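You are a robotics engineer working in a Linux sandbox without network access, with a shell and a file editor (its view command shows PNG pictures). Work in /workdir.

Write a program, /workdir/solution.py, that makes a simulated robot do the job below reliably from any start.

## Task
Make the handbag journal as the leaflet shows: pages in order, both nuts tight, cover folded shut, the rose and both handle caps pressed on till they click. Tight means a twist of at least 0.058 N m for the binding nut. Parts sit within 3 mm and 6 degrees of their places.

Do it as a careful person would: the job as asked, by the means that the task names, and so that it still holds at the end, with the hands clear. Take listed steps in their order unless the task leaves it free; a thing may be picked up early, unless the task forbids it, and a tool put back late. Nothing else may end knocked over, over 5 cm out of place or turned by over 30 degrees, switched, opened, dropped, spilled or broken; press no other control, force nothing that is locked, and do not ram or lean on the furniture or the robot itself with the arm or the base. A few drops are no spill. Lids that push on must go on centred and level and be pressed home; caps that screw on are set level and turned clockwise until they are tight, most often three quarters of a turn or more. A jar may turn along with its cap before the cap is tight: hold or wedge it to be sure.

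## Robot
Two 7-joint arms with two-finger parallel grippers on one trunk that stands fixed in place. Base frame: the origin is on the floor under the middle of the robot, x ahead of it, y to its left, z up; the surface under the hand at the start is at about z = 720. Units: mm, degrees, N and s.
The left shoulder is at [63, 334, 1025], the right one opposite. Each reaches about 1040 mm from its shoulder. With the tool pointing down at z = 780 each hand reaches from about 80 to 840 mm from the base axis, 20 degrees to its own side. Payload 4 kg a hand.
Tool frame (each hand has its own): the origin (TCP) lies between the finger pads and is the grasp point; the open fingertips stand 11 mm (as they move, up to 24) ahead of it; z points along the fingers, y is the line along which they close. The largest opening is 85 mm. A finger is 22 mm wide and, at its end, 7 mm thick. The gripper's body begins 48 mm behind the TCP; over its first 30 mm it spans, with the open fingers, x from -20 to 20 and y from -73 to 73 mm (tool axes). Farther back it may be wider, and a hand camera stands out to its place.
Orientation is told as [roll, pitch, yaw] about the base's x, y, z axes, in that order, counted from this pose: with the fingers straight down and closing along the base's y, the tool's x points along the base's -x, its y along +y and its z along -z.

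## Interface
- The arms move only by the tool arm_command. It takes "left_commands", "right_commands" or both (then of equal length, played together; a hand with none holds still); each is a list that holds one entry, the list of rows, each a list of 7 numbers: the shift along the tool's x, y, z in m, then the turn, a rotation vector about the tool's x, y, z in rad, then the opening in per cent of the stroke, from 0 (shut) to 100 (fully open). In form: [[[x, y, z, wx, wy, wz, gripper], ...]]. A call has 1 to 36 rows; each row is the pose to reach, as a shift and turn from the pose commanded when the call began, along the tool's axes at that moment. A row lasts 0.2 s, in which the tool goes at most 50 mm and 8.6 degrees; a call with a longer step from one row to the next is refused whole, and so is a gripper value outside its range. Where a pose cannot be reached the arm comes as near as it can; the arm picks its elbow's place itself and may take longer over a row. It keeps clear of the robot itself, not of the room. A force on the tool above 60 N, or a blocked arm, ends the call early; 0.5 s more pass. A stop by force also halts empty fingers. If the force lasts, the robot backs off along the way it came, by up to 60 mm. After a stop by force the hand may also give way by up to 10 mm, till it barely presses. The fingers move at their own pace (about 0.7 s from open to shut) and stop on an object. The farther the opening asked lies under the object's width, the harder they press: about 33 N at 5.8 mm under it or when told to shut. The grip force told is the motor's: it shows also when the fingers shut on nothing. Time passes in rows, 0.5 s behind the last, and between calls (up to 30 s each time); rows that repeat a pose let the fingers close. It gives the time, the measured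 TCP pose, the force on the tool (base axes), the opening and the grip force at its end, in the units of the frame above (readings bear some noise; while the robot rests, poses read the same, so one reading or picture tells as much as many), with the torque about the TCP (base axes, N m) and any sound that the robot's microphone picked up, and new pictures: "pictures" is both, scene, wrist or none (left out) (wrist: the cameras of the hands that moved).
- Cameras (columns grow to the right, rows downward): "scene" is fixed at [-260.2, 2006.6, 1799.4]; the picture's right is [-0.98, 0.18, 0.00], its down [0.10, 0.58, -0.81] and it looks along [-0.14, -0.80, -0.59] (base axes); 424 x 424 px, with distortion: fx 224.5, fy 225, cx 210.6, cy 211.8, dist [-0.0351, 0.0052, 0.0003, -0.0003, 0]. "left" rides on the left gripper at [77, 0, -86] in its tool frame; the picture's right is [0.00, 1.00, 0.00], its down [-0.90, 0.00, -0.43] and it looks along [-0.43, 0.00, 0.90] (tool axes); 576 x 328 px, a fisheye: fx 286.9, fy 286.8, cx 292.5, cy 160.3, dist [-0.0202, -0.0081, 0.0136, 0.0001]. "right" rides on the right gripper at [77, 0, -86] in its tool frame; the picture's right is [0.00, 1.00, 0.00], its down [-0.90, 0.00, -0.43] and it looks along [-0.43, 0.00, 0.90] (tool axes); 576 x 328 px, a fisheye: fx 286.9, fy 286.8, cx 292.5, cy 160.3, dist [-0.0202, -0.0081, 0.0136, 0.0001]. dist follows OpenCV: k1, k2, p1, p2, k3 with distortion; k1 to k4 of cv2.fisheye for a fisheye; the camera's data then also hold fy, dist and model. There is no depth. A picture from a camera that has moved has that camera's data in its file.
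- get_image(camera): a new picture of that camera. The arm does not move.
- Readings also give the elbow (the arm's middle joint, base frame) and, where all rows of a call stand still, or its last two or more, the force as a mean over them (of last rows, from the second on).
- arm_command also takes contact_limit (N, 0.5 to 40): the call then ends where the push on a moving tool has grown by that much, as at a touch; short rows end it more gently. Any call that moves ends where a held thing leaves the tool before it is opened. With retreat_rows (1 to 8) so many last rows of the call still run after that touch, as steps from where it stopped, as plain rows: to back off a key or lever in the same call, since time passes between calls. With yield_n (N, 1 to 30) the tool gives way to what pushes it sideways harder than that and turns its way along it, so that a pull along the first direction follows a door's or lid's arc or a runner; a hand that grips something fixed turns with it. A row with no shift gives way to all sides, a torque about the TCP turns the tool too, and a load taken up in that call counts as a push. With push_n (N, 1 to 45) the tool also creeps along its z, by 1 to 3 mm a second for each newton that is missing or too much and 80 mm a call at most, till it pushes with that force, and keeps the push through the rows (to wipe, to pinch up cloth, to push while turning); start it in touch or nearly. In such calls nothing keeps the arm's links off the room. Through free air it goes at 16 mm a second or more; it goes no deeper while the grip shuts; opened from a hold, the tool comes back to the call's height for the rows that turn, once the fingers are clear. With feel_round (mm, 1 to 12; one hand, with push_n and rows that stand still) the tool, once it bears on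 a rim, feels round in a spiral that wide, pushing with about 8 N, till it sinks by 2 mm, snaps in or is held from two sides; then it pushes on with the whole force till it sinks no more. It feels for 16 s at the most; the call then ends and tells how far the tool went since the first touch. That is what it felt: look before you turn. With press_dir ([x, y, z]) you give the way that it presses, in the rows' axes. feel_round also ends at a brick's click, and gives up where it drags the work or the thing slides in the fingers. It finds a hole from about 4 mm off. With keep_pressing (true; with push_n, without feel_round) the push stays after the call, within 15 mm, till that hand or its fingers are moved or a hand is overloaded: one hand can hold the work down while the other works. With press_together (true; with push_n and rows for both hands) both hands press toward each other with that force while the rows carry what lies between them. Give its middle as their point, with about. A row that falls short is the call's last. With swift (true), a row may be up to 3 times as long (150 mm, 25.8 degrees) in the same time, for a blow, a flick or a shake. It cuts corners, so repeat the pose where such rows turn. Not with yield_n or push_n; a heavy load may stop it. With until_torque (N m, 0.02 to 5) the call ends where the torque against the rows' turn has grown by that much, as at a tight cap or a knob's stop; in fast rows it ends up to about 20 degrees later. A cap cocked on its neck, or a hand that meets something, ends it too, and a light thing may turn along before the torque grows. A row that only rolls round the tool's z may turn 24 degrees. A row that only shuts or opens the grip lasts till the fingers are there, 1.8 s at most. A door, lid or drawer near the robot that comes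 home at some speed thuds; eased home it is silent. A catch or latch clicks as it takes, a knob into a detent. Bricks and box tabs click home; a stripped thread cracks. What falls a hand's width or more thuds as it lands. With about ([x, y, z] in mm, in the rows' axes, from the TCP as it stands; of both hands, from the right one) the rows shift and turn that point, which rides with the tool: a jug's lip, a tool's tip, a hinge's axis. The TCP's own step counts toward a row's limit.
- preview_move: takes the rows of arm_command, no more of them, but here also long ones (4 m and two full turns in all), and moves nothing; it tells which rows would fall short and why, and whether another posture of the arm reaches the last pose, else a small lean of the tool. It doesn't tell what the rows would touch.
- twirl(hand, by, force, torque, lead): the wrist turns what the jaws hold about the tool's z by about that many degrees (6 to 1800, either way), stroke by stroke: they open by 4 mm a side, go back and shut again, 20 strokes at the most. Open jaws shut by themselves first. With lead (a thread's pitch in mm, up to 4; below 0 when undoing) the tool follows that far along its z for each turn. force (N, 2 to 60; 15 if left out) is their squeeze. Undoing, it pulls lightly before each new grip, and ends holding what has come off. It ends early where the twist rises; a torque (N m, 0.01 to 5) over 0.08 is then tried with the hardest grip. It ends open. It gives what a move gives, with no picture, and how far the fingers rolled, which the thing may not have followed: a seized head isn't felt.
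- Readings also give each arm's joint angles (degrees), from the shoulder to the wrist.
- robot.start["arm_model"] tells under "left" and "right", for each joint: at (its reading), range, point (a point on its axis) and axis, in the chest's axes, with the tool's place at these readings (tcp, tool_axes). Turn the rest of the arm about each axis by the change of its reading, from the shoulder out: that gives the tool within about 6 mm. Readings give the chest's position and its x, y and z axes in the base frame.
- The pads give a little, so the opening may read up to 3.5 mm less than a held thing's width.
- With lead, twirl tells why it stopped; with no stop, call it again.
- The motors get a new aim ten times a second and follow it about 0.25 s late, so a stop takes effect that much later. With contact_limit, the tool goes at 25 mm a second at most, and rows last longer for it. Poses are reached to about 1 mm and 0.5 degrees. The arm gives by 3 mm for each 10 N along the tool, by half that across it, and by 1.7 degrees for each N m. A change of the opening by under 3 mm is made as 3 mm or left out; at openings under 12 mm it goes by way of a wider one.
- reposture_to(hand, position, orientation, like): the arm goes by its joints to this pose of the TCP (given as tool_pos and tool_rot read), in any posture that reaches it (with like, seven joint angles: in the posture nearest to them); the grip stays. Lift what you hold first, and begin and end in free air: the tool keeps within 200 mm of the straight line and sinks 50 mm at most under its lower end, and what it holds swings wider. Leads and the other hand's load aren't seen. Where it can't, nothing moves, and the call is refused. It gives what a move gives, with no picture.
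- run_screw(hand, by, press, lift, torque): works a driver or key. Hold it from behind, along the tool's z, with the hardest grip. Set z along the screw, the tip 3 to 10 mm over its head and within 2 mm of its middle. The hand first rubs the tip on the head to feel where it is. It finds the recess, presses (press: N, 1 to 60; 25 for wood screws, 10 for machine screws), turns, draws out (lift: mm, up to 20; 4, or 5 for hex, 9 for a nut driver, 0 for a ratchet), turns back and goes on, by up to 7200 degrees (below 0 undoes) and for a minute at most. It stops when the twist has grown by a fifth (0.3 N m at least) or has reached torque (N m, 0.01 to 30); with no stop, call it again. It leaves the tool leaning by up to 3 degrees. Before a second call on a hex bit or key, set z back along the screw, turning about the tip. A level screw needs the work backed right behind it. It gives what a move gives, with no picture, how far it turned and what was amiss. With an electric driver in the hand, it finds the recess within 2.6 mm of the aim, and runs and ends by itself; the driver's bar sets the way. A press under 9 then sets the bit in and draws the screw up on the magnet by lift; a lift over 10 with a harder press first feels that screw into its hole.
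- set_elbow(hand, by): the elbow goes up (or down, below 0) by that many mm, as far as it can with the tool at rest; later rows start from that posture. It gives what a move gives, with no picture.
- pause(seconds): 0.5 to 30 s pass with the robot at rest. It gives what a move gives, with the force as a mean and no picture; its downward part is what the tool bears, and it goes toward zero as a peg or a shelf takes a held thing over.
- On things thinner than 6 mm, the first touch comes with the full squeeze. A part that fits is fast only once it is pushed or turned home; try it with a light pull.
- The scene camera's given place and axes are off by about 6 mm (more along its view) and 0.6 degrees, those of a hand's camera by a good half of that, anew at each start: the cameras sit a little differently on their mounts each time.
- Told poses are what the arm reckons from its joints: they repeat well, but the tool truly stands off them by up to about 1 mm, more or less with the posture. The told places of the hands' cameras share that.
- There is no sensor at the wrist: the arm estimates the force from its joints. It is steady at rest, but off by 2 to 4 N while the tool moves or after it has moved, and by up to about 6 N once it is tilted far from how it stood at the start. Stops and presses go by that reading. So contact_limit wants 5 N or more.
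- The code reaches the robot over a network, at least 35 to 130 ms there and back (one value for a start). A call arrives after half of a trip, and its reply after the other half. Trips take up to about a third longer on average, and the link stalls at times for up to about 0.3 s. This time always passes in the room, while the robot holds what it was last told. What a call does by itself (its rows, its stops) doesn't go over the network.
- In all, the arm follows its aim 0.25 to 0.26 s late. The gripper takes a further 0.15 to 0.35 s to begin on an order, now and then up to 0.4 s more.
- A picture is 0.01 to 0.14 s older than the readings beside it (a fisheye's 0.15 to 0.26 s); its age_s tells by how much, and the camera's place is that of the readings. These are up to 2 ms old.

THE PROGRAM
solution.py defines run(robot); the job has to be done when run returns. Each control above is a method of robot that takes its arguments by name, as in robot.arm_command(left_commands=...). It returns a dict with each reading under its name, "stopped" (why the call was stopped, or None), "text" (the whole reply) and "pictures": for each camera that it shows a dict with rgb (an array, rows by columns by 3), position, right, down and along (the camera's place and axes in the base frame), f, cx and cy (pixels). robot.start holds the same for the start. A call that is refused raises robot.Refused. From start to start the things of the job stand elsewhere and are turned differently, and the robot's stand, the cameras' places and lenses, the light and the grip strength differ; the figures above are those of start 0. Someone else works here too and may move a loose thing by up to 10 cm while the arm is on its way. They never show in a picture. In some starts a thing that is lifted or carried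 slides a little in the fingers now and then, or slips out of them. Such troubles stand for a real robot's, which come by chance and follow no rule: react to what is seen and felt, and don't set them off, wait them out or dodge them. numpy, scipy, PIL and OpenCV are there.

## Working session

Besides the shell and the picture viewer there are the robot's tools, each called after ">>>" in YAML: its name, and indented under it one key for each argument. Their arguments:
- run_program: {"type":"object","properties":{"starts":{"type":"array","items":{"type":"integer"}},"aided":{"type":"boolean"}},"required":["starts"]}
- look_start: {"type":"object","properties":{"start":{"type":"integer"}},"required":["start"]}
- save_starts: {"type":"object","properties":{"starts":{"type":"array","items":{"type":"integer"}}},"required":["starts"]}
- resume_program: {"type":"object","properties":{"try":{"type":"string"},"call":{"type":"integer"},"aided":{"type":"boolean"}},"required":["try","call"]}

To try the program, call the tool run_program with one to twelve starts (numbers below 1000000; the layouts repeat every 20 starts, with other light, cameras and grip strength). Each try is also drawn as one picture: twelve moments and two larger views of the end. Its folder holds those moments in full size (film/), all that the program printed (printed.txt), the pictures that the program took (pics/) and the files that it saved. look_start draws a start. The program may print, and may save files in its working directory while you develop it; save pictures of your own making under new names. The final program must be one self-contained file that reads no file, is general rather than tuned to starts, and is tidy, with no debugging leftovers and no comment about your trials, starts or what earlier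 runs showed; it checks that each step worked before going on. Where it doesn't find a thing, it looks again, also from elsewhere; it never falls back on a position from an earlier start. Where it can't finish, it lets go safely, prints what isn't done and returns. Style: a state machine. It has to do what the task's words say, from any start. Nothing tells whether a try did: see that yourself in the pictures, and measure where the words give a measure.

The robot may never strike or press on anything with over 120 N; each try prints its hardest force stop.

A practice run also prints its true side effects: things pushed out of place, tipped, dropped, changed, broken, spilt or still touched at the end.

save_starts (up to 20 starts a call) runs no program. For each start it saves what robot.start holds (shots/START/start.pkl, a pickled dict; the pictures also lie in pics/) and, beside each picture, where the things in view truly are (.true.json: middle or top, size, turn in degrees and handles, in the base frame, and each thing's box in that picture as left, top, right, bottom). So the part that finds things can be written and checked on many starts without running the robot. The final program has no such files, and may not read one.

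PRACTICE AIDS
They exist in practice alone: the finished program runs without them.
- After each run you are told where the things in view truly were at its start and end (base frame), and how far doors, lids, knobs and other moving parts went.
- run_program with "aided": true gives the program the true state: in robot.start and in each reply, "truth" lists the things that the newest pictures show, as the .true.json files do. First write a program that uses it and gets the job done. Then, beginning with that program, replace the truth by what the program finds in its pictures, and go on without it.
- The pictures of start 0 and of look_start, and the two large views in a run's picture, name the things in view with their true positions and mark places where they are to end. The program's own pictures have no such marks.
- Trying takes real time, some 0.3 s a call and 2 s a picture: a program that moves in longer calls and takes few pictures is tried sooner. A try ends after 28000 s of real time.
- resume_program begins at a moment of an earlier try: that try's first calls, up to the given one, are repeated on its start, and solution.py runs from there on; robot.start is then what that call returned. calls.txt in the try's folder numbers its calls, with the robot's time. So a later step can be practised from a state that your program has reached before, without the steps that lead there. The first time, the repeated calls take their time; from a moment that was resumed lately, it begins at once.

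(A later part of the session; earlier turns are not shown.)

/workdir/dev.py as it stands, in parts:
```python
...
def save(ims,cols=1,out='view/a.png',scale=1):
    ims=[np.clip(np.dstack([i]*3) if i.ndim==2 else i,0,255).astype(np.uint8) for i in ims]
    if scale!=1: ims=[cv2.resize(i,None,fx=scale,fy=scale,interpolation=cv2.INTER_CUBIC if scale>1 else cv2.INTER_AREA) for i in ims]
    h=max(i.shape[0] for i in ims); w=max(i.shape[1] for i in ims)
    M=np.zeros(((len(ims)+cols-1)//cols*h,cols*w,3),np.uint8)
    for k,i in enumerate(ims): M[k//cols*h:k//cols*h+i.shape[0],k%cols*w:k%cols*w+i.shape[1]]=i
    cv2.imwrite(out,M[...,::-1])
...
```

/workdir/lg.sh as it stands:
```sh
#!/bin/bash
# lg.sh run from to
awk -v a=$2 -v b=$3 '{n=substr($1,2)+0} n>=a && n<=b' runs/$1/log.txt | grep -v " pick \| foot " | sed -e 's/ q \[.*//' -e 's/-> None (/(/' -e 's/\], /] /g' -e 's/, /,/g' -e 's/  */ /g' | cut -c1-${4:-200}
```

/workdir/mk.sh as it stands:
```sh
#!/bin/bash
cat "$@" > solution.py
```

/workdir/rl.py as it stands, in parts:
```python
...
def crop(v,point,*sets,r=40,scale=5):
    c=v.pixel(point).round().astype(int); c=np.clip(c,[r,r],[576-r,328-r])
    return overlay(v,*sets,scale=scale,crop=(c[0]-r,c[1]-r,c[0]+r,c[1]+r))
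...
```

>>> run_program:
  starts: [262,267,272,273,274,275,276,277,278,279,280,281]

```text
start 262: the program ran to its end; ended at 1557 s after 739 calls; force stops 1, the hardest at 73 N; side effects: none; picture: runs/044_start262/film.png
truly, at the start (base frame, mm): journal cover middle [544.0, 44.0, 751.0], turned 97.0 degrees; board page middle [380.0, -86.0, 735.0], turned -90.0 degrees; board page middle [382.0, -271.0, 735.0], turned -90.0 degrees; board page middle [379.0, 99.0, 735.0], turned -90.0 degrees; board page middle [381.0, -179.0, 735.0], turned -90.0 degrees; board page middle [380.0, 6.0, 735.0], turned -90.0 degrees; bead handle middle [539.0, -269.0, 736.0], turned 162.0 degrees; binding nut middle [366.0, 249.0, 730.0], turned -30.0 degrees; binding nut middle [521.0, 249.0, 730.0], turned -84.0 degrees; rose button middle [417.0, 216.0, 732.0], turned 17.0 degrees; handle cap middle [406.0, -326.0, 732.0], turned 78.0 degrees; handle cap middle [336.0, -423.0, 732.0], turned -16.0 degrees; journal cover flap middle [532.0, 149.0, 728.0], turned to 0.5 degrees (shut 90.0, open 0.0); journal cover top strip middle [537.0, 107.0, 730.0], turned to 0.9 degrees (shut 90.0, open 0.0); journal cover front panel middle [558.0, -79.0, 740.0], turned to -0.3 degrees (shut 90.0, open 0.0); pressing block middle [545.0, -90.0, 730.0], turned -90.0 degrees
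truly, at the end (base frame, mm): journal cover middle [573.0, -121.0, 752.0], turned -83.0 degrees; bead handle middle [583.0, -203.0, 738.0], turned -83.0 degrees; rose button middle [575.0, -143.0, 769.0], turned -59.0 degrees; handle cap middle [509.0, -163.0, 747.0], turned 44.0 degrees; handle cap middle [644.0, -147.0, 747.0], turned 142.0 degrees; handle rest middle [527.0, -403.0, 730.0], turned -90.0 degrees; journal cover top strip middle [579.0, -173.0, 748.0], turned to 86.2 degrees (shut 90.0, open 0.0); journal cover flap middle [576.0, -146.0, 763.0], turned to 93.1 degrees (shut 90.0, open 0.0)
truly, parts that move: journal cover flap turns from 90 (shut) to 0 (open) degrees: 0.5 at the start, -0.2 to 99.5 on the way, 93.1 at the end; journal cover top strip turns from 90 (shut) to 0 (open) degrees: 0.9 at the start, -0.1 to 93.5 on the way, 86.2 at the end; journal cover front panel turns from 90 (shut) to 0 (open) degrees: -0.3 at the start, -0.3 to 98.7 on the way, 92.8 at the end; journal cover spine turns from 90 (shut) to 0 (open) degrees: -0.8 at the start, -0.8 to 100.7 on the way, 86.8 at the end
SURVEY@0 SEAT_COVE@3 Trouble while laying the cover on the block: the right arm stopped: stopped in row 1 (right hand): the held thing left the tool; the commanded pose is now the measured one
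SEAT_COVE@17 SEAT_COVE@35 Trouble while laying the cover on the block: the left arm stopped: stopped in row 9 (left hand): the held thing left the tool; the commanded pose is now the measured one
SEAT_COVE@50 SEAT_COVE@67 CALIBRATE@68 SEAT_COVE@97 CALIBRATE@98 STACK_PAG@98 STACK_PAG@116 STACK_PAG@133 STACK_PAG@150 STACK_PAG@167 STACK_PAG@184 SET_NUTS@184 SET_NUTS@208 SET_NUTS@233 TIGHTEN_N@233 TIGHTEN_N@288 TIGHTEN_N@338 MAKE_ROOM@338 FOLD_FRON@350 FOLD_FLAP@384 PRESS_ROS@403 Trouble while pressing the rose on: the rose did not click
PRESS_ROS@433 Trouble while pressing the rose on: the left arm stopped: stopped in row 12 (left hand): the force on the tool passed its limit at 73 N (the readings are from after the stop) (hand on the other arm); the commanded pose is now the measured one
PRESS_ROS@455 Trouble while pressing the rose on: the cover is not where it was
PRESS_ROS@526 LAY_HANDL@556 LAY_HANDL@574 PRESS_CAP@576 Trouble while pressing the caps on: the cap did not click
PRESS_CAP@614 Trouble while pressing the caps on: the cap did not click
PRESS_CAP@628 Trouble while pressing the caps on: the cap did not click
PRESS_CAP@642 Trouble while pressing the caps on: the cap did not click
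PRESS_CAP@656 Trouble while pressing the caps on: the cap did not click
PRESS_CAP@670 Trouble while pressing the caps on: the cap did not click
PRESS_CAP@684 PRESS_CAP@694 PRESS_CAP@728 CHECK@728 The journal is finished.
end 739 1557.4 real 3624

start 267: the program ran to its end; ended at 1075 s after 492 calls; force stops 0; side effects: none; picture: runs/044_start267/film.png
truly, at the start (base frame, mm): journal cover middle [501.0, -74.0, 753.0], turned -89.0 degrees; board page middle [336.0, -56.0, 735.0], turned -89.0 degrees; board page middle [339.0, -241.0, 735.0], turned -89.0 degrees; board page middle [333.0, 129.0, 735.0], turned -89.0 degrees; board page middle [337.0, -148.0, 735.0], turned -89.0 degrees; board page middle [334.0, 37.0, 735.0], turned -89.0 degrees; bead handle middle [472.0, -311.0, 735.0], turned -44.0 degrees; binding nut middle [432.0, 294.0, 730.0], turned 74.0 degrees; binding nut middle [535.0, 270.0, 730.0], turned 159.0 degrees; rose button middle [446.0, 222.0, 732.0], turned 166.0 degrees; handle cap middle [251.0, -66.0, 726.0], turned -38.0 degrees; handle cap middle [292.0, -308.0, 732.0], turned 143.0 degrees; journal cover flap middle [503.0, -181.0, 735.0], turned to -0.0 degrees (shut 90.0, open 0.0); journal cover top strip middle [502.0, -139.0, 735.0], turned to -0.0 degrees (shut 90.0, open 0.0); pressing block middle [501.0, -57.0, 730.0], turned -89.0 degrees; handle rest middle [486.0, -369.0, 730.0], turned -89.0 degrees
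truly, at the end (base frame, mm): journal cover middle [506.0, -77.0, 752.0], turned -89.0 degrees; bead handle middle [508.0, -159.0, 739.0], turned -89.0 degrees; rose button middle [507.0, -99.0, 769.0], turned -121.0 degrees; handle cap middle [439.0, -112.0, 747.0], turned -47.0 degrees; handle cap middle [575.0, -109.0, 747.0], turned -51.0 degrees; handle rest middle [487.0, -370.0, 730.0], turned -89.0 degrees; journal cover top strip middle [507.0, -129.0, 748.0], turned to 86.3 degrees (shut 90.0, open 0.0)
truly, parts that move: journal cover flap turns from 90 (shut) to 0 (open) degrees: -0 at the start, -0.1 to 99.2 on the way, 93.1 at the end; journal cover top strip turns from 90 (shut) to 0 (open) degrees: -0 at the start, -0.1 to 93.5 on the way, 86.3 at the end; journal cover front panel turns from 90 (shut) to 0 (open) degrees: -0 at the start, -0.1 to 94.3 on the way, 87.4 at the end; journal cover spine turns from 90 (shut) to 0 (open) degrees: 0 at the start, 0 to 100.4 on the way, 92.3 at the end
SURVEY@0 SEAT_COVE@2 CALIBRATE@3 SEAT_COVE@32 CALIBRATE@33 STACK_PAG@33 STACK_PAG@51 STACK_PAG@68 STACK_PAG@85 STACK_PAG@102 STACK_PAG@119 SET_NUTS@119 SET_NUTS@144 SET_NUTS@167 TIGHTEN_N@167 TIGHTEN_N@222 TIGHTEN_N@272 MAKE_ROOM@272 MAKE_ROOM@302 FOLD_FRON@312 FOLD_FLAP@346 PRESS_ROS@365 LAY_HANDL@402 LAY_HANDL@419 PRESS_CAP@421 PRESS_CAP@443 PRESS_CAP@481 CHECK@481 The journal is finished.
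end 492 1074.5 real 2363

start 272: the program ran to its end; ended at 1074 s after 498 calls; force stops 0; side effects: none; picture: runs/044_start272/film.png
truly, at the start (base frame, mm): journal cover middle [549.0, 59.0, 753.0], turned -90.0 degrees; board page middle [384.0, 80.0, 735.0], turned -90.0 degrees; board page middle [384.0, -105.0, 735.0], turned -90.0 degrees; board page middle [384.0, 265.0, 735.0], turned -90.0 degrees; board page middle [384.0, -13.0, 735.0], turned -90.0 degrees; board page middle [384.0, 172.0, 735.0], turned -90.0 degrees; bead handle middle [558.0, -201.0, 736.0], turned -133.0 degrees; binding nut middle [486.0, 293.0, 730.0], turned 105.0 degrees; binding nut middle [537.0, 264.0, 730.0], turned -71.0 degrees; rose button middle [355.0, 370.0, 732.0], turned -109.0 degrees; handle cap middle [364.0, -304.0, 732.0], turned -136.0 degrees; handle cap middle [434.0, -154.0, 732.0], turned 49.0 degrees; journal cover flap middle [549.0, -48.0, 735.0], turned to -0.0 degrees (shut 90.0, open 0.0); handle rest middle [529.0, -236.0, 730.0], turned -90.0 degrees; journal cover top strip middle [549.0, -6.0, 735.0], turned to -0.0 degrees (shut 90.0, open 0.0); journal cover front panel middle [549.0, 182.0, 735.0], turned to -0.0 degrees (shut 90.0, open 0.0)
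truly, at the end (base frame, mm): journal cover middle [553.0, 60.0, 752.0], turned -90.0 degrees; bead handle middle [554.0, -22.0, 739.0], turned -89.0 degrees; rose button middle [553.0, 38.0, 769.0], turned -57.0 degrees; handle rest middle [531.0, -236.0, 730.0], turned -90.0 degrees
truly, parts that move: journal cover flap turns from 90 (shut) to 0 (open) degrees: -0 at the start, -0.1 to 99.1 on the way, 93.1 at the end; journal cover top strip turns from 90 (shut) to 0 (open) degrees: -0 at the start, -0.1 to 93.8 on the way, 86.3 at the end; journal cover front panel turns from 90 (shut) to 0 (open) degrees: -0 at the start, -0 to 97.7 on the way, 88.9 at the end; journal cover spine turns from 90 (shut) to 0 (open) degrees: 0 at the start, 0 to 100.5 on the way, 90.8 at the end
SURVEY@0 SEAT_COVE@2 CALIBRATE@3 SEAT_COVE@32 CALIBRATE@33 STACK_PAG@33 STACK_PAG@51 STACK_PAG@68 STACK_PAG@85 STACK_PAG@102 STACK_PAG@119 SET_NUTS@119 SET_NUTS@146 SET_NUTS@170 TIGHTEN_N@170 TIGHTEN_N@225 TIGHTEN_N@275 MAKE_ROOM@275 MAKE_ROOM@299 FOLD_FRON@309 FOLD_FLAP@343 PRESS_ROS@363 LAY_HANDL@399 LAY_HANDL@416 PRESS_CAP@418 PRESS_CAP@453 PRESS_CAP@487 CHECK@487 The journal is finished.
end 498 1074.0 real 2599

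start 273: the program ran to its end; ended at 1138 s after 527 calls; force stops 0; side effects: none; picture: runs/044_start273/film.png
truly, at the start (base frame, mm): journal cover middle [501.0, 94.0, 753.0], turned -88.0 degrees; board page middle [335.0, 110.0, 735.0], turned -88.0 degrees; board page middle [341.0, -75.0, 735.0], turned -88.0 degrees; board page middle [330.0, 295.0, 735.0], turned -88.0 degrees; board page middle [338.0, 18.0, 735.0], turned -88.0 degrees; board page middle [332.0, 203.0, 735.0], turned -88.0 degrees; bead handle middle [513.0, -286.0, 733.0], turned 55.0 degrees; binding nut middle [282.0, 381.0, 730.0], turned -58.0 degrees; binding nut middle [506.0, 471.0, 730.0], turned 74.0 degrees; rose button middle [312.0, 462.0, 732.0], turned -98.0 degrees; handle cap middle [288.0, -234.0, 732.0], turned 86.0 degrees; handle cap middle [320.0, -278.0, 732.0], turned 34.0 degrees; journal cover flap middle [504.0, -13.0, 735.0], turned to -0.0 degrees (shut 90.0, open 0.0); handle rest middle [490.0, -201.0, 730.0], turned -88.0 degrees; journal cover top strip middle [503.0, 29.0, 735.0], turned to -0.0 degrees (shut 90.0, open 0.0); handbag journal leaflet middle [726.0, 44.0, 853.0], turned -88.0 degrees
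truly, at the end (base frame, mm): journal cover middle [505.0, 98.0, 752.0], turned -88.0 degrees; bead handle middle [509.0, 15.0, 739.0], turned -88.0 degrees; rose button middle [506.0, 76.0, 769.0], turned -36.0 degrees; handle rest middle [490.0, -201.0, 730.0], turned -88.0 degrees; journal cover spine middle [503.0, 149.0, 747.0], turned to 89.5 degrees (shut 90.0, open 0.0); project board middle [431.0, 113.0, 723.0], turned -88.0 degrees
truly, parts that move: journal cover flap turns from 90 (shut) to 0 (open) degrees: -0 at the start, -0.1 to 99 on the way, 93.1 at the end; journal cover top strip turns from 90 (shut) to 0 (open) degrees: -0 at the start, -0.7 to 93.7 on the way, 86.2 at the end; journal cover front panel turns from 90 (shut) to 0 (open) degrees: -0 at the start, -0 to 98.5 on the way, 90.2 at the end; journal cover spine turns from 90 (shut) to 0 (open) degrees: 0 at the start, 0 to 97.4 on the way, 89.5 at the end
SURVEY@0 SEAT_COVE@2 CALIBRATE@3 SEAT_COVE@32 CALIBRATE@33 STACK_PAG@33 STACK_PAG@57 STACK_PAG@74 Trouble while stacking the pages: the left arm stopped: stopped in row 3 (left hand): the held thing left the tool; the commanded pose is now the measured one
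STACK_PAG@84 STACK_PAG@106 STACK_PAG@123 STACK_PAG@140 SET_NUTS@140 SET_NUTS@164 SET_NUTS@189 TIGHTEN_N@189 TIGHTEN_N@244 TIGHTEN_N@294 MAKE_ROOM@294 FOLD_FRON@311 FOLD_FLAP@344 PRESS_ROS@364 LAY_HANDL@390 LAY_HANDL@407 PRESS_CAP@409 PRESS_CAP@436 Trouble while pressing the caps on: the right arm stopped: stopped in row 5 (right hand): the held thing left the tool; the commanded pose is now the measured one
PRESS_CAP@453 PRESS_CAP@516 CHECK@516 The journal is finished.
end 527 1138.3 real 2473

start 274: the program ran to its end; ended at 1024 s after 475 calls; force stops 0; side effects: none; picture: runs/044_start274/film.png
truly, at the start (base frame, mm): journal cover middle [584.0, 130.0, 753.0], turned -89.0 degrees; board page middle [419.0, 147.0, 735.0], turned -89.0 degrees; board page middle [423.0, -38.0, 735.0], turned -89.0 degrees; board page middle [414.0, 332.0, 735.0], turned -89.0 degrees; board page middle [421.0, 54.0, 735.0], turned -89.0 degrees; board page middle [416.0, 239.0, 735.0], turned -89.0 degrees; bead handle middle [577.0, -96.0, 736.0], turned 27.0 degrees; binding nut middle [519.0, 517.0, 730.0], turned -157.0 degrees; binding nut middle [575.0, 360.0, 730.0], turned 166.0 degrees; rose button middle [421.0, 510.0, 732.0], turned 50.0 degrees; handle cap middle [463.0, -166.0, 732.0], turned 159.0 degrees; handle cap middle [379.0, -180.0, 732.0], turned -142.0 degrees; page rest middle [419.0, 143.0, 730.0], turned -89.0 degrees; project board middle [514.0, 149.0, 723.0], turned -89.0 degrees; journal cover flap middle [587.0, 23.0, 735.0], turned to -0.0 degrees (shut 90.0, open 0.0); journal cover top strip middle [586.0, 65.0, 735.0], turned to -0.0 degrees (shut 90.0, open 0.0)
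truly, at the end (base frame, mm): journal cover middle [594.0, 133.0, 752.0], turned -86.0 degrees; bead handle middle [600.0, 51.0, 739.0], turned -86.0 degrees; rose button middle [595.0, 111.0, 769.0], turned 24.0 degrees; page rest middle [420.0, 143.0, 730.0], turned -89.0 degrees; journal cover spine middle [590.0, 184.0, 747.0], turned to 89.6 degrees (shut 90.0, open 0.0); project board middle [515.0, 149.0, 723.0], turned -89.0 degrees; handle rest middle [573.0, -165.0, 730.0], turned -89.0 degrees
truly, parts that move: journal cover flap turns from 90 (shut) to 0 (open) degrees: -0 at the start, -0.1 to 99 on the way, 93.1 at the end; journal cover top strip turns from 90 (shut) to 0 (open) degrees: -0 at the start, -0.1 to 100.3 on the way, 86.2 at the end; journal cover front panel turns from 90 (shut) to 0 (open) degrees: -0 at the start, -0.1 to 98.5 on the way, 90 at the end; journal cover spine turns from 90 (shut) to 0 (open) degrees: 0 at the start, 0 to 96.4 on the way, 89.6 at the end
SURVEY@0 SEAT_COVE@2 CALIBRATE@3 SEAT_COVE@32 CALIBRATE@33 STACK_PAG@33 STACK_PAG@51 STACK_PAG@68 STACK_PAG@85 STACK_PAG@102 STACK_PAG@119 SET_NUTS@119 SET_NUTS@144 SET_NUTS@167 TIGHTEN_N@167 TIGHTEN_N@222 TIGHTEN_N@272 MAKE_ROOM@272 MAKE_ROOM@297 FOLD_FRON@307 FOLD_FLAP@340 PRESS_ROS@360 LAY_HANDL@386 LAY_HANDL@403 PRESS_CAP@405 PRESS_CAP@429 PRESS_CAP@464 CHECK@464 The journal is finished.
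end 475 1023.6 real 2498

start 275: the program ran to its end; ended at 1037 s after 477 calls; force stops 0; side effects: none; picture: runs/044_start275/film.png
truly, at the start (base frame, mm): journal cover middle [510.0, 227.0, 746.0], turned 85.0 degrees; board page middle [328.0, -2.0, 735.0], turned -90.0 degrees; board page middle [329.0, -187.0, 735.0], turned -90.0 degrees; board page middle [326.0, 183.0, 735.0], turned -90.0 degrees; board page middle [329.0, -95.0, 735.0], turned -90.0 degrees; board page middle [327.0, 90.0, 735.0], turned -90.0 degrees; bead handle middle [564.0, -372.0, 729.0], turned -155.0 degrees; binding nut middle [356.0, 368.0, 730.0], turned 58.0 degrees; rose button middle [358.0, 297.0, 732.0], turned -90.0 degrees; handle cap middle [411.0, -419.0, 726.0], turned 102.0 degrees; handle cap middle [296.0, -322.0, 732.0], turned -172.0 degrees; journal cover flap middle [520.0, 333.0, 734.0], turned to 2.4 degrees (shut 90.0, open 0.0); journal cover top strip middle [516.0, 292.0, 729.0], turned to 5.5 degrees (shut 90.0, open 0.0); journal cover spine middle [504.0, 163.0, 729.0], turned to 4.5 degrees (shut 90.0, open 0.0); page rest middle [328.0, -6.0, 730.0], turned -90.0 degrees; project board middle [423.0, -1.0, 723.0], turned -90.0 degrees
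truly, at the end (base frame, mm): journal cover middle [496.0, -20.0, 752.0], turned -89.0 degrees; bead handle middle [498.0, -102.0, 739.0], turned -89.0 degrees; rose button middle [496.0, -42.0, 769.0], turned -52.0 degrees; handle rest middle [476.0, -317.0, 730.0], turned -90.0 degrees
truly, parts that move: journal cover flap turns from 90 (shut) to 0 (open) degrees: 2.4 at the start, -0.1 to 99.2 on the way, 93.1 at the end; journal cover top strip turns from 90 (shut) to 0 (open) degrees: 5.5 at the start, -0.1 to 93.4 on the way, 86.2 at the end; journal cover spine turns from 90 (shut) to 0 (open) degrees: 4.5 at the start, 0.1 to 98.6 on the way, 92 at the end; journal cover front panel turns from 90 (shut) to 0 (open) degrees: 2.6 at the start, 0.3 to 94.1 on the way, 87.6 at the end
SURVEY@0 SEAT_COVE@4 SEAT_COVE@22 CALIBRATE@24 SEAT_COVE@53 CALIBRATE@54 STACK_PAG@54 STACK_PAG@72 STACK_PAG@89 STACK_PAG@106 STACK_PAG@123 STACK_PAG@140 SET_NUTS@140 SET_NUTS@164 SET_NUTS@189 TIGHTEN_N@189 TIGHTEN_N@244 TIGHTEN_N@294 MAKE_ROOM@294 FOLD_FRON@306 FOLD_FLAP@340 PRESS_ROS@360 LAY_HANDL@396 LAY_HANDL@414 PRESS_CAP@416 PRESS_CAP@440 PRESS_CAP@466 CHECK@466 The journal is finished.
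end 477 1037.2 real 2252

start 276: the program ran to its end; ended at 1047 s after 476 calls; force stops 0; side effects: none; picture: runs/044_start276/film.png
truly, at the start (base frame, mm): journal cover middle [601.0, 44.0, 753.0], turned -88.0 degrees; board page middle [435.0, 60.0, 735.0], turned -88.0 degrees; board page middle [442.0, -125.0, 735.0], turned -88.0 degrees; board page middle [429.0, 245.0, 735.0], turned -88.0 degrees; board page middle [439.0, -33.0, 735.0], turned -88.0 degrees; board page middle [432.0, 152.0, 735.0], turned -88.0 degrees; bead handle middle [672.0, -263.0, 733.0], turned 130.0 degrees; binding nut middle [350.0, 351.0, 727.0], turned 85.0 degrees; binding nut middle [591.0, 284.0, 730.0], turned -130.0 degrees; rose button middle [414.0, 415.0, 732.0], turned -163.0 degrees; handle cap middle [516.0, -88.0, 732.0], turned -79.0 degrees; handle cap middle [384.0, -270.0, 732.0], turned 47.0 degrees; page rest middle [436.0, 56.0, 730.0], turned -88.0 degrees; project board middle [530.0, 63.0, 723.0], turned -88.0 degrees; journal cover front panel middle [597.0, 167.0, 735.0], turned to -0.0 degrees (shut 90.0, open 0.0); journal cover flap middle [605.0, -63.0, 735.0], turned to -0.0 degrees (shut 90.0, open 0.0)
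truly, at the end (base frame, mm): journal cover middle [609.0, 46.0, 752.0], turned -87.0 degrees; bead handle middle [613.0, -37.0, 739.0], turned -87.0 degrees; rose button middle [610.0, 24.0, 769.0], turned -69.0 degrees; handle cap middle [678.0, 15.0, 747.0], turned -15.0 degrees; handle rest middle [592.0, -251.0, 730.0], turned -88.0 degrees
truly, parts that move: journal cover front panel turns from 90 (shut) to 0 (open) degrees: -0 at the start, -0 to 98.5 on the way, 89.8 at the end; journal cover flap turns from 90 (shut) to 0 (open) degrees: -0 at the start, -0.1 to 99.1 on the way, 93.1 at the end; journal cover spine turns from 90 (shut) to 0 (open) degrees: 0 at the start, 0 to 97 on the way, 89.8 at the end; journal cover top strip turns from 90 (shut) to 0 (open) degrees: -0 at the start, -0.1 to 93.8 on the way, 86.2 at the end
SURVEY@0 SEAT_COVE@2 CALIBRATE@3 SEAT_COVE@32 CALIBRATE@33 STACK_PAG@33 STACK_PAG@51 STACK_PAG@68 STACK_PAG@85 STACK_PAG@102 STACK_PAG@119 SET_NUTS@119 SET_NUTS@144 SET_NUTS@201 TIGHTEN_N@201 TIGHTEN_N@256 TIGHTEN_N@306 MAKE_ROOM@306 FOLD_FRON@318 FOLD_FLAP@351 PRESS_ROS@371 LAY_HANDL@398 LAY_HANDL@415 PRESS_CAP@417 PRESS_CAP@440 PRESS_CAP@465 CHECK@465 The journal is finished.
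end 476 1046.7 real 2374

start 277: the program ran to its end; ended at 1064 s after 503 calls; force stops 0; side effects: none; picture: runs/044_start277/film.png
truly, at the start (base frame, mm): journal cover middle [607.0, 16.0, 753.0], turned -90.0 degrees; board page middle [442.0, 38.0, 735.0], turned -90.0 degrees; board page middle [441.0, -147.0, 735.0], turned -90.0 degrees; board page middle [444.0, 223.0, 735.0], turned -90.0 degrees; board page middle [442.0, -54.0, 735.0], turned -90.0 degrees; board page middle [443.0, 131.0, 735.0], turned -90.0 degrees; bead handle middle [600.0, -264.0, 735.0], turned 6.0 degrees; binding nut middle [478.0, 346.0, 730.0], turned -75.0 degrees; binding nut middle [659.0, 263.0, 730.0], turned 100.0 degrees; rose button middle [418.0, 380.0, 732.0], turned 102.0 degrees; handle cap middle [378.0, -227.0, 732.0], turned 143.0 degrees; handle cap middle [443.0, -230.0, 732.0], turned -173.0 degrees; handle rest middle [585.0, -278.0, 730.0], turned -90.0 degrees; journal cover flap middle [606.0, -91.0, 735.0], turned to -0.0 degrees (shut 90.0, open 0.0); journal cover front panel middle [608.0, 140.0, 735.0], turned to -0.0 degrees (shut 90.0, open 0.0); page rest middle [442.0, 34.0, 730.0], turned -90.0 degrees
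truly, at the end (base frame, mm): journal cover middle [618.0, 15.0, 752.0], turned -88.0 degrees; bead handle middle [622.0, -67.0, 739.0], turned -88.0 degrees; rose button middle [619.0, -7.0, 769.0], turned 180.0 degrees; handle cap middle [551.0, -21.0, 747.0], turned -5.0 degrees; handle rest middle [586.0, -278.0, 730.0], turned -90.0 degrees
truly, parts that move: journal cover flap turns from 90 (shut) to 0 (open) degrees: -0 at the start, -0.1 to 99.1 on the way, 93.1 at the end; journal cover front panel turns from 90 (shut) to 0 (open) degrees: -0 at the start, -0.1 to 96.8 on the way, 88.8 at the end; journal cover spine turns from 90 (shut) to 0 (open) degrees: 0 at the start, 0 to 98.7 on the way, 90.9 at the end; journal cover top strip turns from 90 (shut) to 0 (open) degrees: -0 at the start, -0.1 to 97.1 on the way, 86.2 at the end
SURVEY@0 SEAT_COVE@2 CALIBRATE@3 SEAT_COVE@32 CALIBRATE@33 STACK_PAG@33 STACK_PAG@54 STACK_PAG@71 STACK_PAG@88 STACK_PAG@105 STACK_PAG@122 SET_NUTS@122 SET_NUTS@146 SET_NUTS@171 TIGHTEN_N@171 TIGHTEN_N@226 TIGHTEN_N@276 MAKE_ROOM@276 MAKE_ROOM@300 FOLD_FRON@310 FOLD_FLAP@344 PRESS_ROS@363 LAY_HANDL@400 LAY_HANDL@417 PRESS_CAP@419 PRESS_CAP@453 PRESS_CAP@492 CHECK@492 The journal is finished.
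end 503 1063.9 real 2502

start 278: the program ran to its end; ended at 1140 s after 525 calls; force stops 0; side effects: none; picture: runs/044_start278/film.png
truly, at the start (base frame, mm): journal cover middle [635.0, 137.0, 753.0], turned 108.0 degrees; board page middle [480.0, 30.0, 735.0], turned -90.0 degrees; board page middle [480.0, -155.0, 735.0], turned -90.0 degrees; board page middle [480.0, 215.0, 735.0], turned -90.0 degrees; board page middle [480.0, -62.0, 735.0], turned -90.0 degrees; board page middle [480.0, 123.0, 735.0], turned -90.0 degrees; bead handle middle [667.0, -219.0, 735.0], turned 136.0 degrees; binding nut middle [611.0, 369.0, 730.0], turned 34.0 degrees; binding nut middle [695.0, 314.0, 730.0], turned -58.0 degrees; rose button middle [515.0, 373.0, 732.0], turned -137.0 degrees; handle cap middle [540.0, -217.0, 732.0], turned 176.0 degrees; handle cap middle [513.0, -370.0, 726.0], turned -175.0 degrees; journal cover flap middle [602.0, 239.0, 734.0], turned to -0.0 degrees (shut 90.0, open 0.0); journal cover top strip middle [615.0, 199.0, 735.0], turned to -0.1 degrees (shut 90.0, open 0.0); page rest middle [480.0, 26.0, 730.0], turned -90.0 degrees; project board middle [575.0, 30.0, 723.0], turned -90.0 degrees
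truly, at the end (base frame, mm): journal cover middle [659.0, 10.0, 752.0], turned -89.0 degrees; bead handle middle [660.0, -72.0, 739.0], turned -89.0 degrees; rose button middle [659.0, -12.0, 769.0], turned -63.0 degrees; handle rest middle [626.0, -286.0, 730.0], turned -90.0 degrees
truly, parts that move: journal cover flap turns from 90 (shut) to 0 (open) degrees: -0 at the start, -0.1 to 99 on the way, 93.1 at the end; journal cover top strip turns from 90 (shut) to 0 (open) degrees: -0.1 at the start, -0.1 to 93.8 on the way, 86.2 at the end; journal cover spine turns from 90 (shut) to 0 (open) degrees: -0.1 at the start, -0.1 to 97.4 on the way, 89.2 at the end; journal cover front panel turns from 90 (shut) to 0 (open) degrees: -0 at the start, -0.1 to 98.5 on the way, 90.5 at the end
SURVEY@0 SEAT_COVE@3 SEAT_COVE@20 CALIBRATE@21 SEAT_COVE@50 CALIBRATE@51 STACK_PAG@51 STACK_PAG@69 STACK_PAG@86 STACK_PAG@103 STACK_PAG@120 STACK_PAG@137 SET_NUTS@137 SET_NUTS@162 SET_NUTS@185 TIGHTEN_N@185 TIGHTEN_N@240 TIGHTEN_N@290 MAKE_ROOM@290 MAKE_ROOM@314 FOLD_FRON@324 FOLD_FLAP@357 PRESS_ROS@376 LAY_HANDL@403 LAY_HANDL@421 PRESS_CAP@423 PRESS_CAP@458 PRESS_CAP@514 CHECK@514 The journal is finished.
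end 525 1139.6 real 2444

start 279: the program ran to its end; ended at 1079 s after 500 calls; force stops 0; side effects: none; picture: runs/044_start279/film.png
truly, at the start (base frame, mm): journal cover middle [596.0, 47.0, 753.0], turned -91.0 degrees; board page middle [431.0, 70.0, 735.0], turned -91.0 degrees; board page middle [429.0, -115.0, 735.0], turned -91.0 degrees; board page middle [433.0, 255.0, 735.0], turned -91.0 degrees; board page middle [430.0, -23.0, 735.0], turned -91.0 degrees; board page middle [432.0, 162.0, 735.0], turned -91.0 degrees; bead handle middle [630.0, -251.0, 735.0], turned -161.0 degrees; binding nut middle [554.0, 371.0, 730.0], turned 5.0 degrees; binding nut middle [631.0, 258.0, 730.0], turned 72.0 degrees; rose button middle [468.0, 433.0, 732.0], turned 99.0 degrees; handle cap middle [416.0, -250.0, 732.0], turned -107.0 degrees; handle cap middle [378.0, -271.0, 732.0], turned 74.0 degrees; journal cover flap middle [595.0, -60.0, 735.0], turned to -0.0 degrees (shut 90.0, open 0.0); page rest middle [431.0, 66.0, 730.0], turned -91.0 degrees; journal cover top strip middle [595.0, -18.0, 735.0], turned to -0.0 degrees (shut 90.0, open 0.0); project board middle [526.0, 69.0, 723.0], turned -91.0 degrees
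truly, at the end (base frame, mm): journal cover middle [609.0, 50.0, 752.0], turned -89.0 degrees; bead handle middle [611.0, -31.0, 739.0], turned -89.0 degrees; rose button middle [609.0, 28.0, 769.0], turned 115.0 degrees; handle rest middle [575.0, -248.0, 730.0], turned -90.0 degrees
truly, parts that move: journal cover flap turns from 90 (shut) to 0 (open) degrees: -0 at the start, -0.1 to 99.2 on the way, 93.1 at the end; journal cover top strip turns from 90 (shut) to 0 (open) degrees: -0 at the start, -0.1 to 98 on the way, 86.2 at the end; journal cover front panel turns from 90 (shut) to 0 (open) degrees: -0 at the start, -0.1 to 97.4 on the way, 87.9 at the end; journal cover spine turns from 90 (shut) to 0 (open) degrees: 0 at the start, 0 to 101 on the way, 91.7 at the end
SURVEY@0 SEAT_COVE@2 CALIBRATE@3 SEAT_COVE@32 CALIBRATE@33 STACK_PAG@33 STACK_PAG@51 STACK_PAG@68 STACK_PAG@85 STACK_PAG@102 STACK_PAG@119 SET_NUTS@119 Trouble while setting the nuts on their posts: the left arm stopped: stopped in row 2 (left hand): the held thing left the tool; the commanded pose is now the measured one
SET_NUTS@137 SET_NUTS@159 SET_NUTS@182 TIGHTEN_N@182 TIGHTEN_N@237 TIGHTEN_N@287 MAKE_ROOM@287 FOLD_FRON@299 FOLD_FLAP@333 PRESS_ROS@353 LAY_HANDL@379 LAY_HANDL@396 PRESS_CAP@398 Trouble while pressing the caps on: the cap has slid in the fingers
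PRESS_CAP@420 PRESS_CAP@454 PRESS_CAP@489 CHECK@489 The journal is finished.
end 500 1079.3 real 2503

start 280: the program ran to its end; ended at 1107 s after 491 calls; force stops 0; side effects: none; picture: runs/044_start280/film.png
truly, at the start (base frame, mm): journal cover middle [594.0, 155.0, 753.0], turned 91.0 degrees; board page middle [430.0, 54.0, 735.0], turned -88.0 degrees; board page middle [438.0, -130.0, 735.0], turned -88.0 degrees; board page middle [423.0, 239.0, 735.0], turned -88.0 degrees; board page middle [434.0, -38.0, 735.0], turned -88.0 degrees; board page middle [427.0, 147.0, 735.0], turned -88.0 degrees; bead handle middle [603.0, -210.0, 735.0], turned -134.0 degrees; binding nut middle [355.0, 300.0, 730.0], turned 81.0 degrees; binding nut middle [587.0, 418.0, 730.0], turned 59.0 degrees; rose button middle [547.0, 356.0, 732.0], turned 138.0 degrees; handle cap middle [439.0, -237.0, 732.0], turned 16.0 degrees; handle cap middle [382.0, -252.0, 732.0], turned 133.0 degrees; journal cover flap middle [591.0, 262.0, 734.0], turned to -0.0 degrees (shut 90.0, open 0.0); journal cover top strip middle [592.0, 220.0, 735.0], turned to -0.1 degrees (shut 90.0, open 0.0); page rest middle [431.0, 50.0, 730.0], turned -88.0 degrees; handle rest middle [588.0, -256.0, 730.0], turned -88.0 degrees
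truly, at the end (base frame, mm): journal cover middle [603.0, 39.0, 752.0], turned -85.0 degrees; bead handle middle [610.0, -43.0, 739.0], turned -85.0 degrees; rose button middle [605.0, 17.0, 769.0], turned -142.0 degrees; handle rest middle [589.0, -256.0, 730.0], turned -88.0 degrees
truly, parts that move: journal cover flap turns from 90 (shut) to 0 (open) degrees: -0 at the start, -0.1 to 99.1 on the way, 93.1 at the end; journal cover top strip turns from 90 (shut) to 0 (open) degrees: -0.1 at the start, -0.1 to 93.8 on the way, 86.3 at the end; journal cover spine turns from 90 (shut) to 0 (open) degrees: -0 at the start, -0 to 96.9 on the way, 89.6 at the end; journal cover front panel turns from 90 (shut) to 0 (open) degrees: -0 at the start, -0 to 98.6 on the way, 90.1 at the end
SURVEY@0 SEAT_COVE@3 SEAT_COVE@20 CALIBRATE@21 SEAT_COVE@50 CALIBRATE@51 STACK_PAG@51 STACK_PAG@69 STACK_PAG@86 STACK_PAG@103 STACK_PAG@120 STACK_PAG@137 SET_NUTS@137 SET_NUTS@161 SET_NUTS@186 TIGHTEN_N@186 TIGHTEN_N@241 TIGHTEN_N@291 MAKE_ROOM@291 MAKE_ROOM@318 FOLD_FRON@328 FOLD_FLAP@362 PRESS_ROS@382 LAY_HANDL@408 LAY_HANDL@425 PRESS_CAP@427 PRESS_CAP@450 PRESS_CAP@480 CHECK@480 The journal is finished.
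end 491 1106.6 real 2364

start 281: the program ran to its end; ended at 1221 s after 550 calls; force stops 0; side effects: none; picture: runs/044_start281/film.png
truly, at the start (base frame, mm): journal cover middle [593.0, 351.0, 749.0], turned 80.0 degrees; board page middle [437.0, 194.0, 735.0], turned -90.0 degrees; board page middle [436.0, 9.0, 735.0], turned -90.0 degrees; board page middle [438.0, 379.0, 735.0], turned -90.0 degrees; board page middle [437.0, 102.0, 735.0], turned -90.0 degrees; board page middle [438.0, 287.0, 735.0], turned -90.0 degrees; bead handle middle [580.0, -165.0, 733.0], turned -59.0 degrees; binding nut middle [525.0, 475.0, 730.0], turned 47.0 degrees; binding nut middle [658.0, 515.0, 730.0], turned 75.0 degrees; rose button middle [379.0, 491.0, 732.0], turned 118.0 degrees; handle cap middle [527.0, 15.0, 732.0], turned 103.0 degrees; handle cap middle [407.0, -104.0, 732.0], turned 50.0 degrees; page rest middle [437.0, 190.0, 730.0], turned -90.0 degrees; journal cover flap middle [612.0, 454.0, 727.0], turned to 1.3 degrees (shut 90.0, open 0.0); journal cover top strip middle [604.0, 413.0, 728.0], turned to 2.7 degrees (shut 90.0, open 0.0); handle rest middle [581.0, -123.0, 730.0], turned -90.0 degrees
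truly, at the end (base frame, mm): journal cover middle [606.0, 173.0, 752.0], turned -88.0 degrees; bead handle middle [609.0, 91.0, 739.0], turned -88.0 degrees; rose button middle [606.0, 151.0, 769.0], turned -150.0 degrees; handle cap middle [675.0, 141.0, 747.0], turned 22.0 degrees; journal cover spine middle [604.0, 225.0, 747.0], turned to 86.1 degrees (shut 90.0, open 0.0); journal cover front panel middle [605.0, 179.0, 761.0], turned to 93.5 degrees (shut 90.0, open 0.0); pressing block middle [610.0, 189.0, 730.0], turned -89.0 degrees; project board middle [533.0, 194.0, 723.0], turned -90.0 degrees; journal cover flap middle [606.0, 148.0, 763.0], turned to 93.1 degrees (shut 90.0, open 0.0); page rest middle [438.0, 190.0, 730.0], turned -90.0 degrees; handbag journal leaflet middle [858.0, 37.0, 853.0], turned -98.0 degrees
truly, parts that move: journal cover flap turns from 90 (shut) to 0 (open) degrees: 1.3 at the start, -0.1 to 99.1 on the way, 93.1 at the end; journal cover top strip turns from 90 (shut) to 0 (open) degrees: 2.7 at the start, -0.1 to 93.9 on the way, 86.2 at the end; journal cover spine turns from 90 (shut) to 0 (open) degrees: -0.9 at the start, -0.9 to 97.8 on the way, 86.1 at the end; journal cover front panel turns from 90 (shut) to 0 (open) degrees: -0.4 at the start, -0.4 to 98.5 on the way, 93.5 at the end
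SURVEY@0 SEAT_COVE@3 SEAT_COVE@20 CALIBRATE@21 SEAT_COVE@50 CALIBRATE@51 STACK_PAG@51 Trouble while stacking the pages: the left arm stopped: stopped in row 3 (left hand): the held thing left the tool; the commanded pose is now the measured one
STACK_PAG@62 STACK_PAG@84 STACK_PAG@101 STACK_PAG@118 STACK_PAG@135 STACK_PAG@152 SET_NUTS@152 SET_NUTS@176 SET_NUTS@201 TIGHTEN_N@201 TIGHTEN_N@256 TIGHTEN_N@306 MAKE_ROOM@306 FOLD_FRON@318 FOLD_FLAP@351 PRESS_ROS@371 LAY_HANDL@409 Trouble while laying the handle on its pins: the handle has slid in the fingers
LAY_HANDL@427 LAY_HANDL@444 PRESS_CAP@446 PRESS_CAP@471 Trouble while pressing the caps on: the cap did not click
PRESS_CAP@506 Trouble while pressing the caps on: no loose cap was found
PRESS_CAP@512 Trouble while pressing the caps on: no loose cap was found
PRESS_CAP@518 Trouble while pressing the caps on: no loose cap was found
PRESS_CAP@524 Trouble while pressing the caps on: no loose cap was found
PRESS_CAP@530 Trouble while pressing the caps on: no loose cap was found
PRESS_CAP@536 Trouble while pressing the caps on: no loose cap was found
PRESS_CAP@542 Trouble while pressing the caps on: no loose cap was found
end 550 1220.9 real 2624
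QUIT
```

```bash
cd /workdir
ls runs/043_start265/pics | tail -3; python3 - <<'E'
from PIL import Image
import glob
f=sorted(glob.glob('runs/043_start265/pics/*scene.png'))[-1]
Image.open(f).convert('RGB').crop((0,40,240,280)).resize((960,960),Image.LANCZOS).save('view/a.png')
E
cat $(ls runs/043_start265/pics/*scene.json | tail -1)
```

```text
545_scene.json
545_scene.png
{"position": [-55.8, 1973.4, 1898.5], "right": [-0.9599, 0.2802, 0.0], "down": [0.1721, 0.5894, -0.7893], "along": [-0.2212, -0.7577, -0.614], "f": 220.2, "cx": 210.6, "cy": 211.8, "fy": 220.8, "dist": [-0.0351, 0.0052, 0.0003, -0.0003, 0], "model": "radial", "age_s": 0.039}
```

```bash
cd /workdir; ./mk.sh src/[a-z]*.py; cp solution.py clean_b.py; ./lg.sh 044_start281 471 513 210 | grep -v "locate\|fit_edges" | head -60
```

```text
[471 1044s] == PRESS_CAPS real 2476
[473 1051s] leads cap V473 []
[474 1053s] leads cap V474 [(1.15,530,14)]
[479 1063s] fit_part ['V476','V479'] cap [525.03,15.42,732.0] -> [([527.0,15.5,723.9] 0.0,0.0),0.48]
[479 1063s] weakest_side ['V476','V479'] -> 0.45
[484 1076s] right touch ([523.6,12.0,765.2] 30.0,180.0) ([523.6,12.0,750.5] 30.0,180.0) -> False ([523.1,12.5,750.3] 30.3,179.6) w 29.2 g 0.0 F [-0.1,0.4,1.7]
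[486 1078s] right grip 0 ([523.2,12.1,751.4] 30.3,179.6) w 12.9 g 36.7 F [-0.5,1.1,0.9]
[489 1082s] fit_held V489 cap ([545.5,137.5,785.6] -161.4,0.3) -> ([545.2,137.8,785.6] -161.4,0.3)
[489 1082s] fit_bag V489 ([611.8,175.2,735.2] 93.3,0.0) -> ([609.3,174.0,735.2] 91.0,0.0)
[492 1087s] right touch ([538.1,137.6,779.7] 16.3,179.6) ([538.1,137.6,768.2] 16.3,179.6) -> True ([538.9,137.6,775.3] 16.2,179.3) w 12.9 g 37.0 F [-1.6,0.9,1.0]
[493 1090s] right push 12 ([539.4,138.1,775.0] 16.2,179.4) w 12.9 g 36.4 F [-2.4,-1.2,12.8]
[494 1092s] right push 19 ([542.3,139.9,773.2] 16.3,178.8) w 12.9 g 36.7 F [-0.8,0.7,18.2]
[495 1095s] right push 25 ([544.2,140.4,768.9] 16.3,178.4) w 12.9 g 37.4 F [0.5,0.1,23.9]
[496 1096s] right push 3 ([540.8,138.8,769.5] 16.2,179.3) w 12.9 g 36.7 F [3.2,2.6,3.9]
[497 1098s] right grip 18.9 ([540.7,138.7,769.4] 16.2,179.3) w 18.4 g 0.1 F [0.8,1.0,0.5]
[503 1106s] right touch ([538.1,137.7,785.3] 16.0,180.0) ([538.1,137.7,771.3] 16.0,180.0) -> True ([537.6,137.7,773.7] 16.2,179.6) w 0.0 g 29.3 F [-0.2,1.7,3.6]
[504 1107s] XX Trouble the cap did not click
[505 1108s] right grip 6.0 ([537.6,137.9,796.3] 16.2,179.7) w 6.0 g 0.0 F [0.8,0.5,-1.6]
[506 1109s] == PRESS_CAPS real 2550
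[507 1112s] leads cap V507 []
[508 1114s] leads cap V508 []
[509 1117s] leads cap V509 []
[510 1119s] leads cap V510 []
[511 1122s] leads cap V511 []
[512 1124s] leads cap V512 []
[512 1124s] XX Trouble no loose cap was found
[512 1124s] == PRESS_CAPS real 2560
[513 1128s] leads cap V513 []
```

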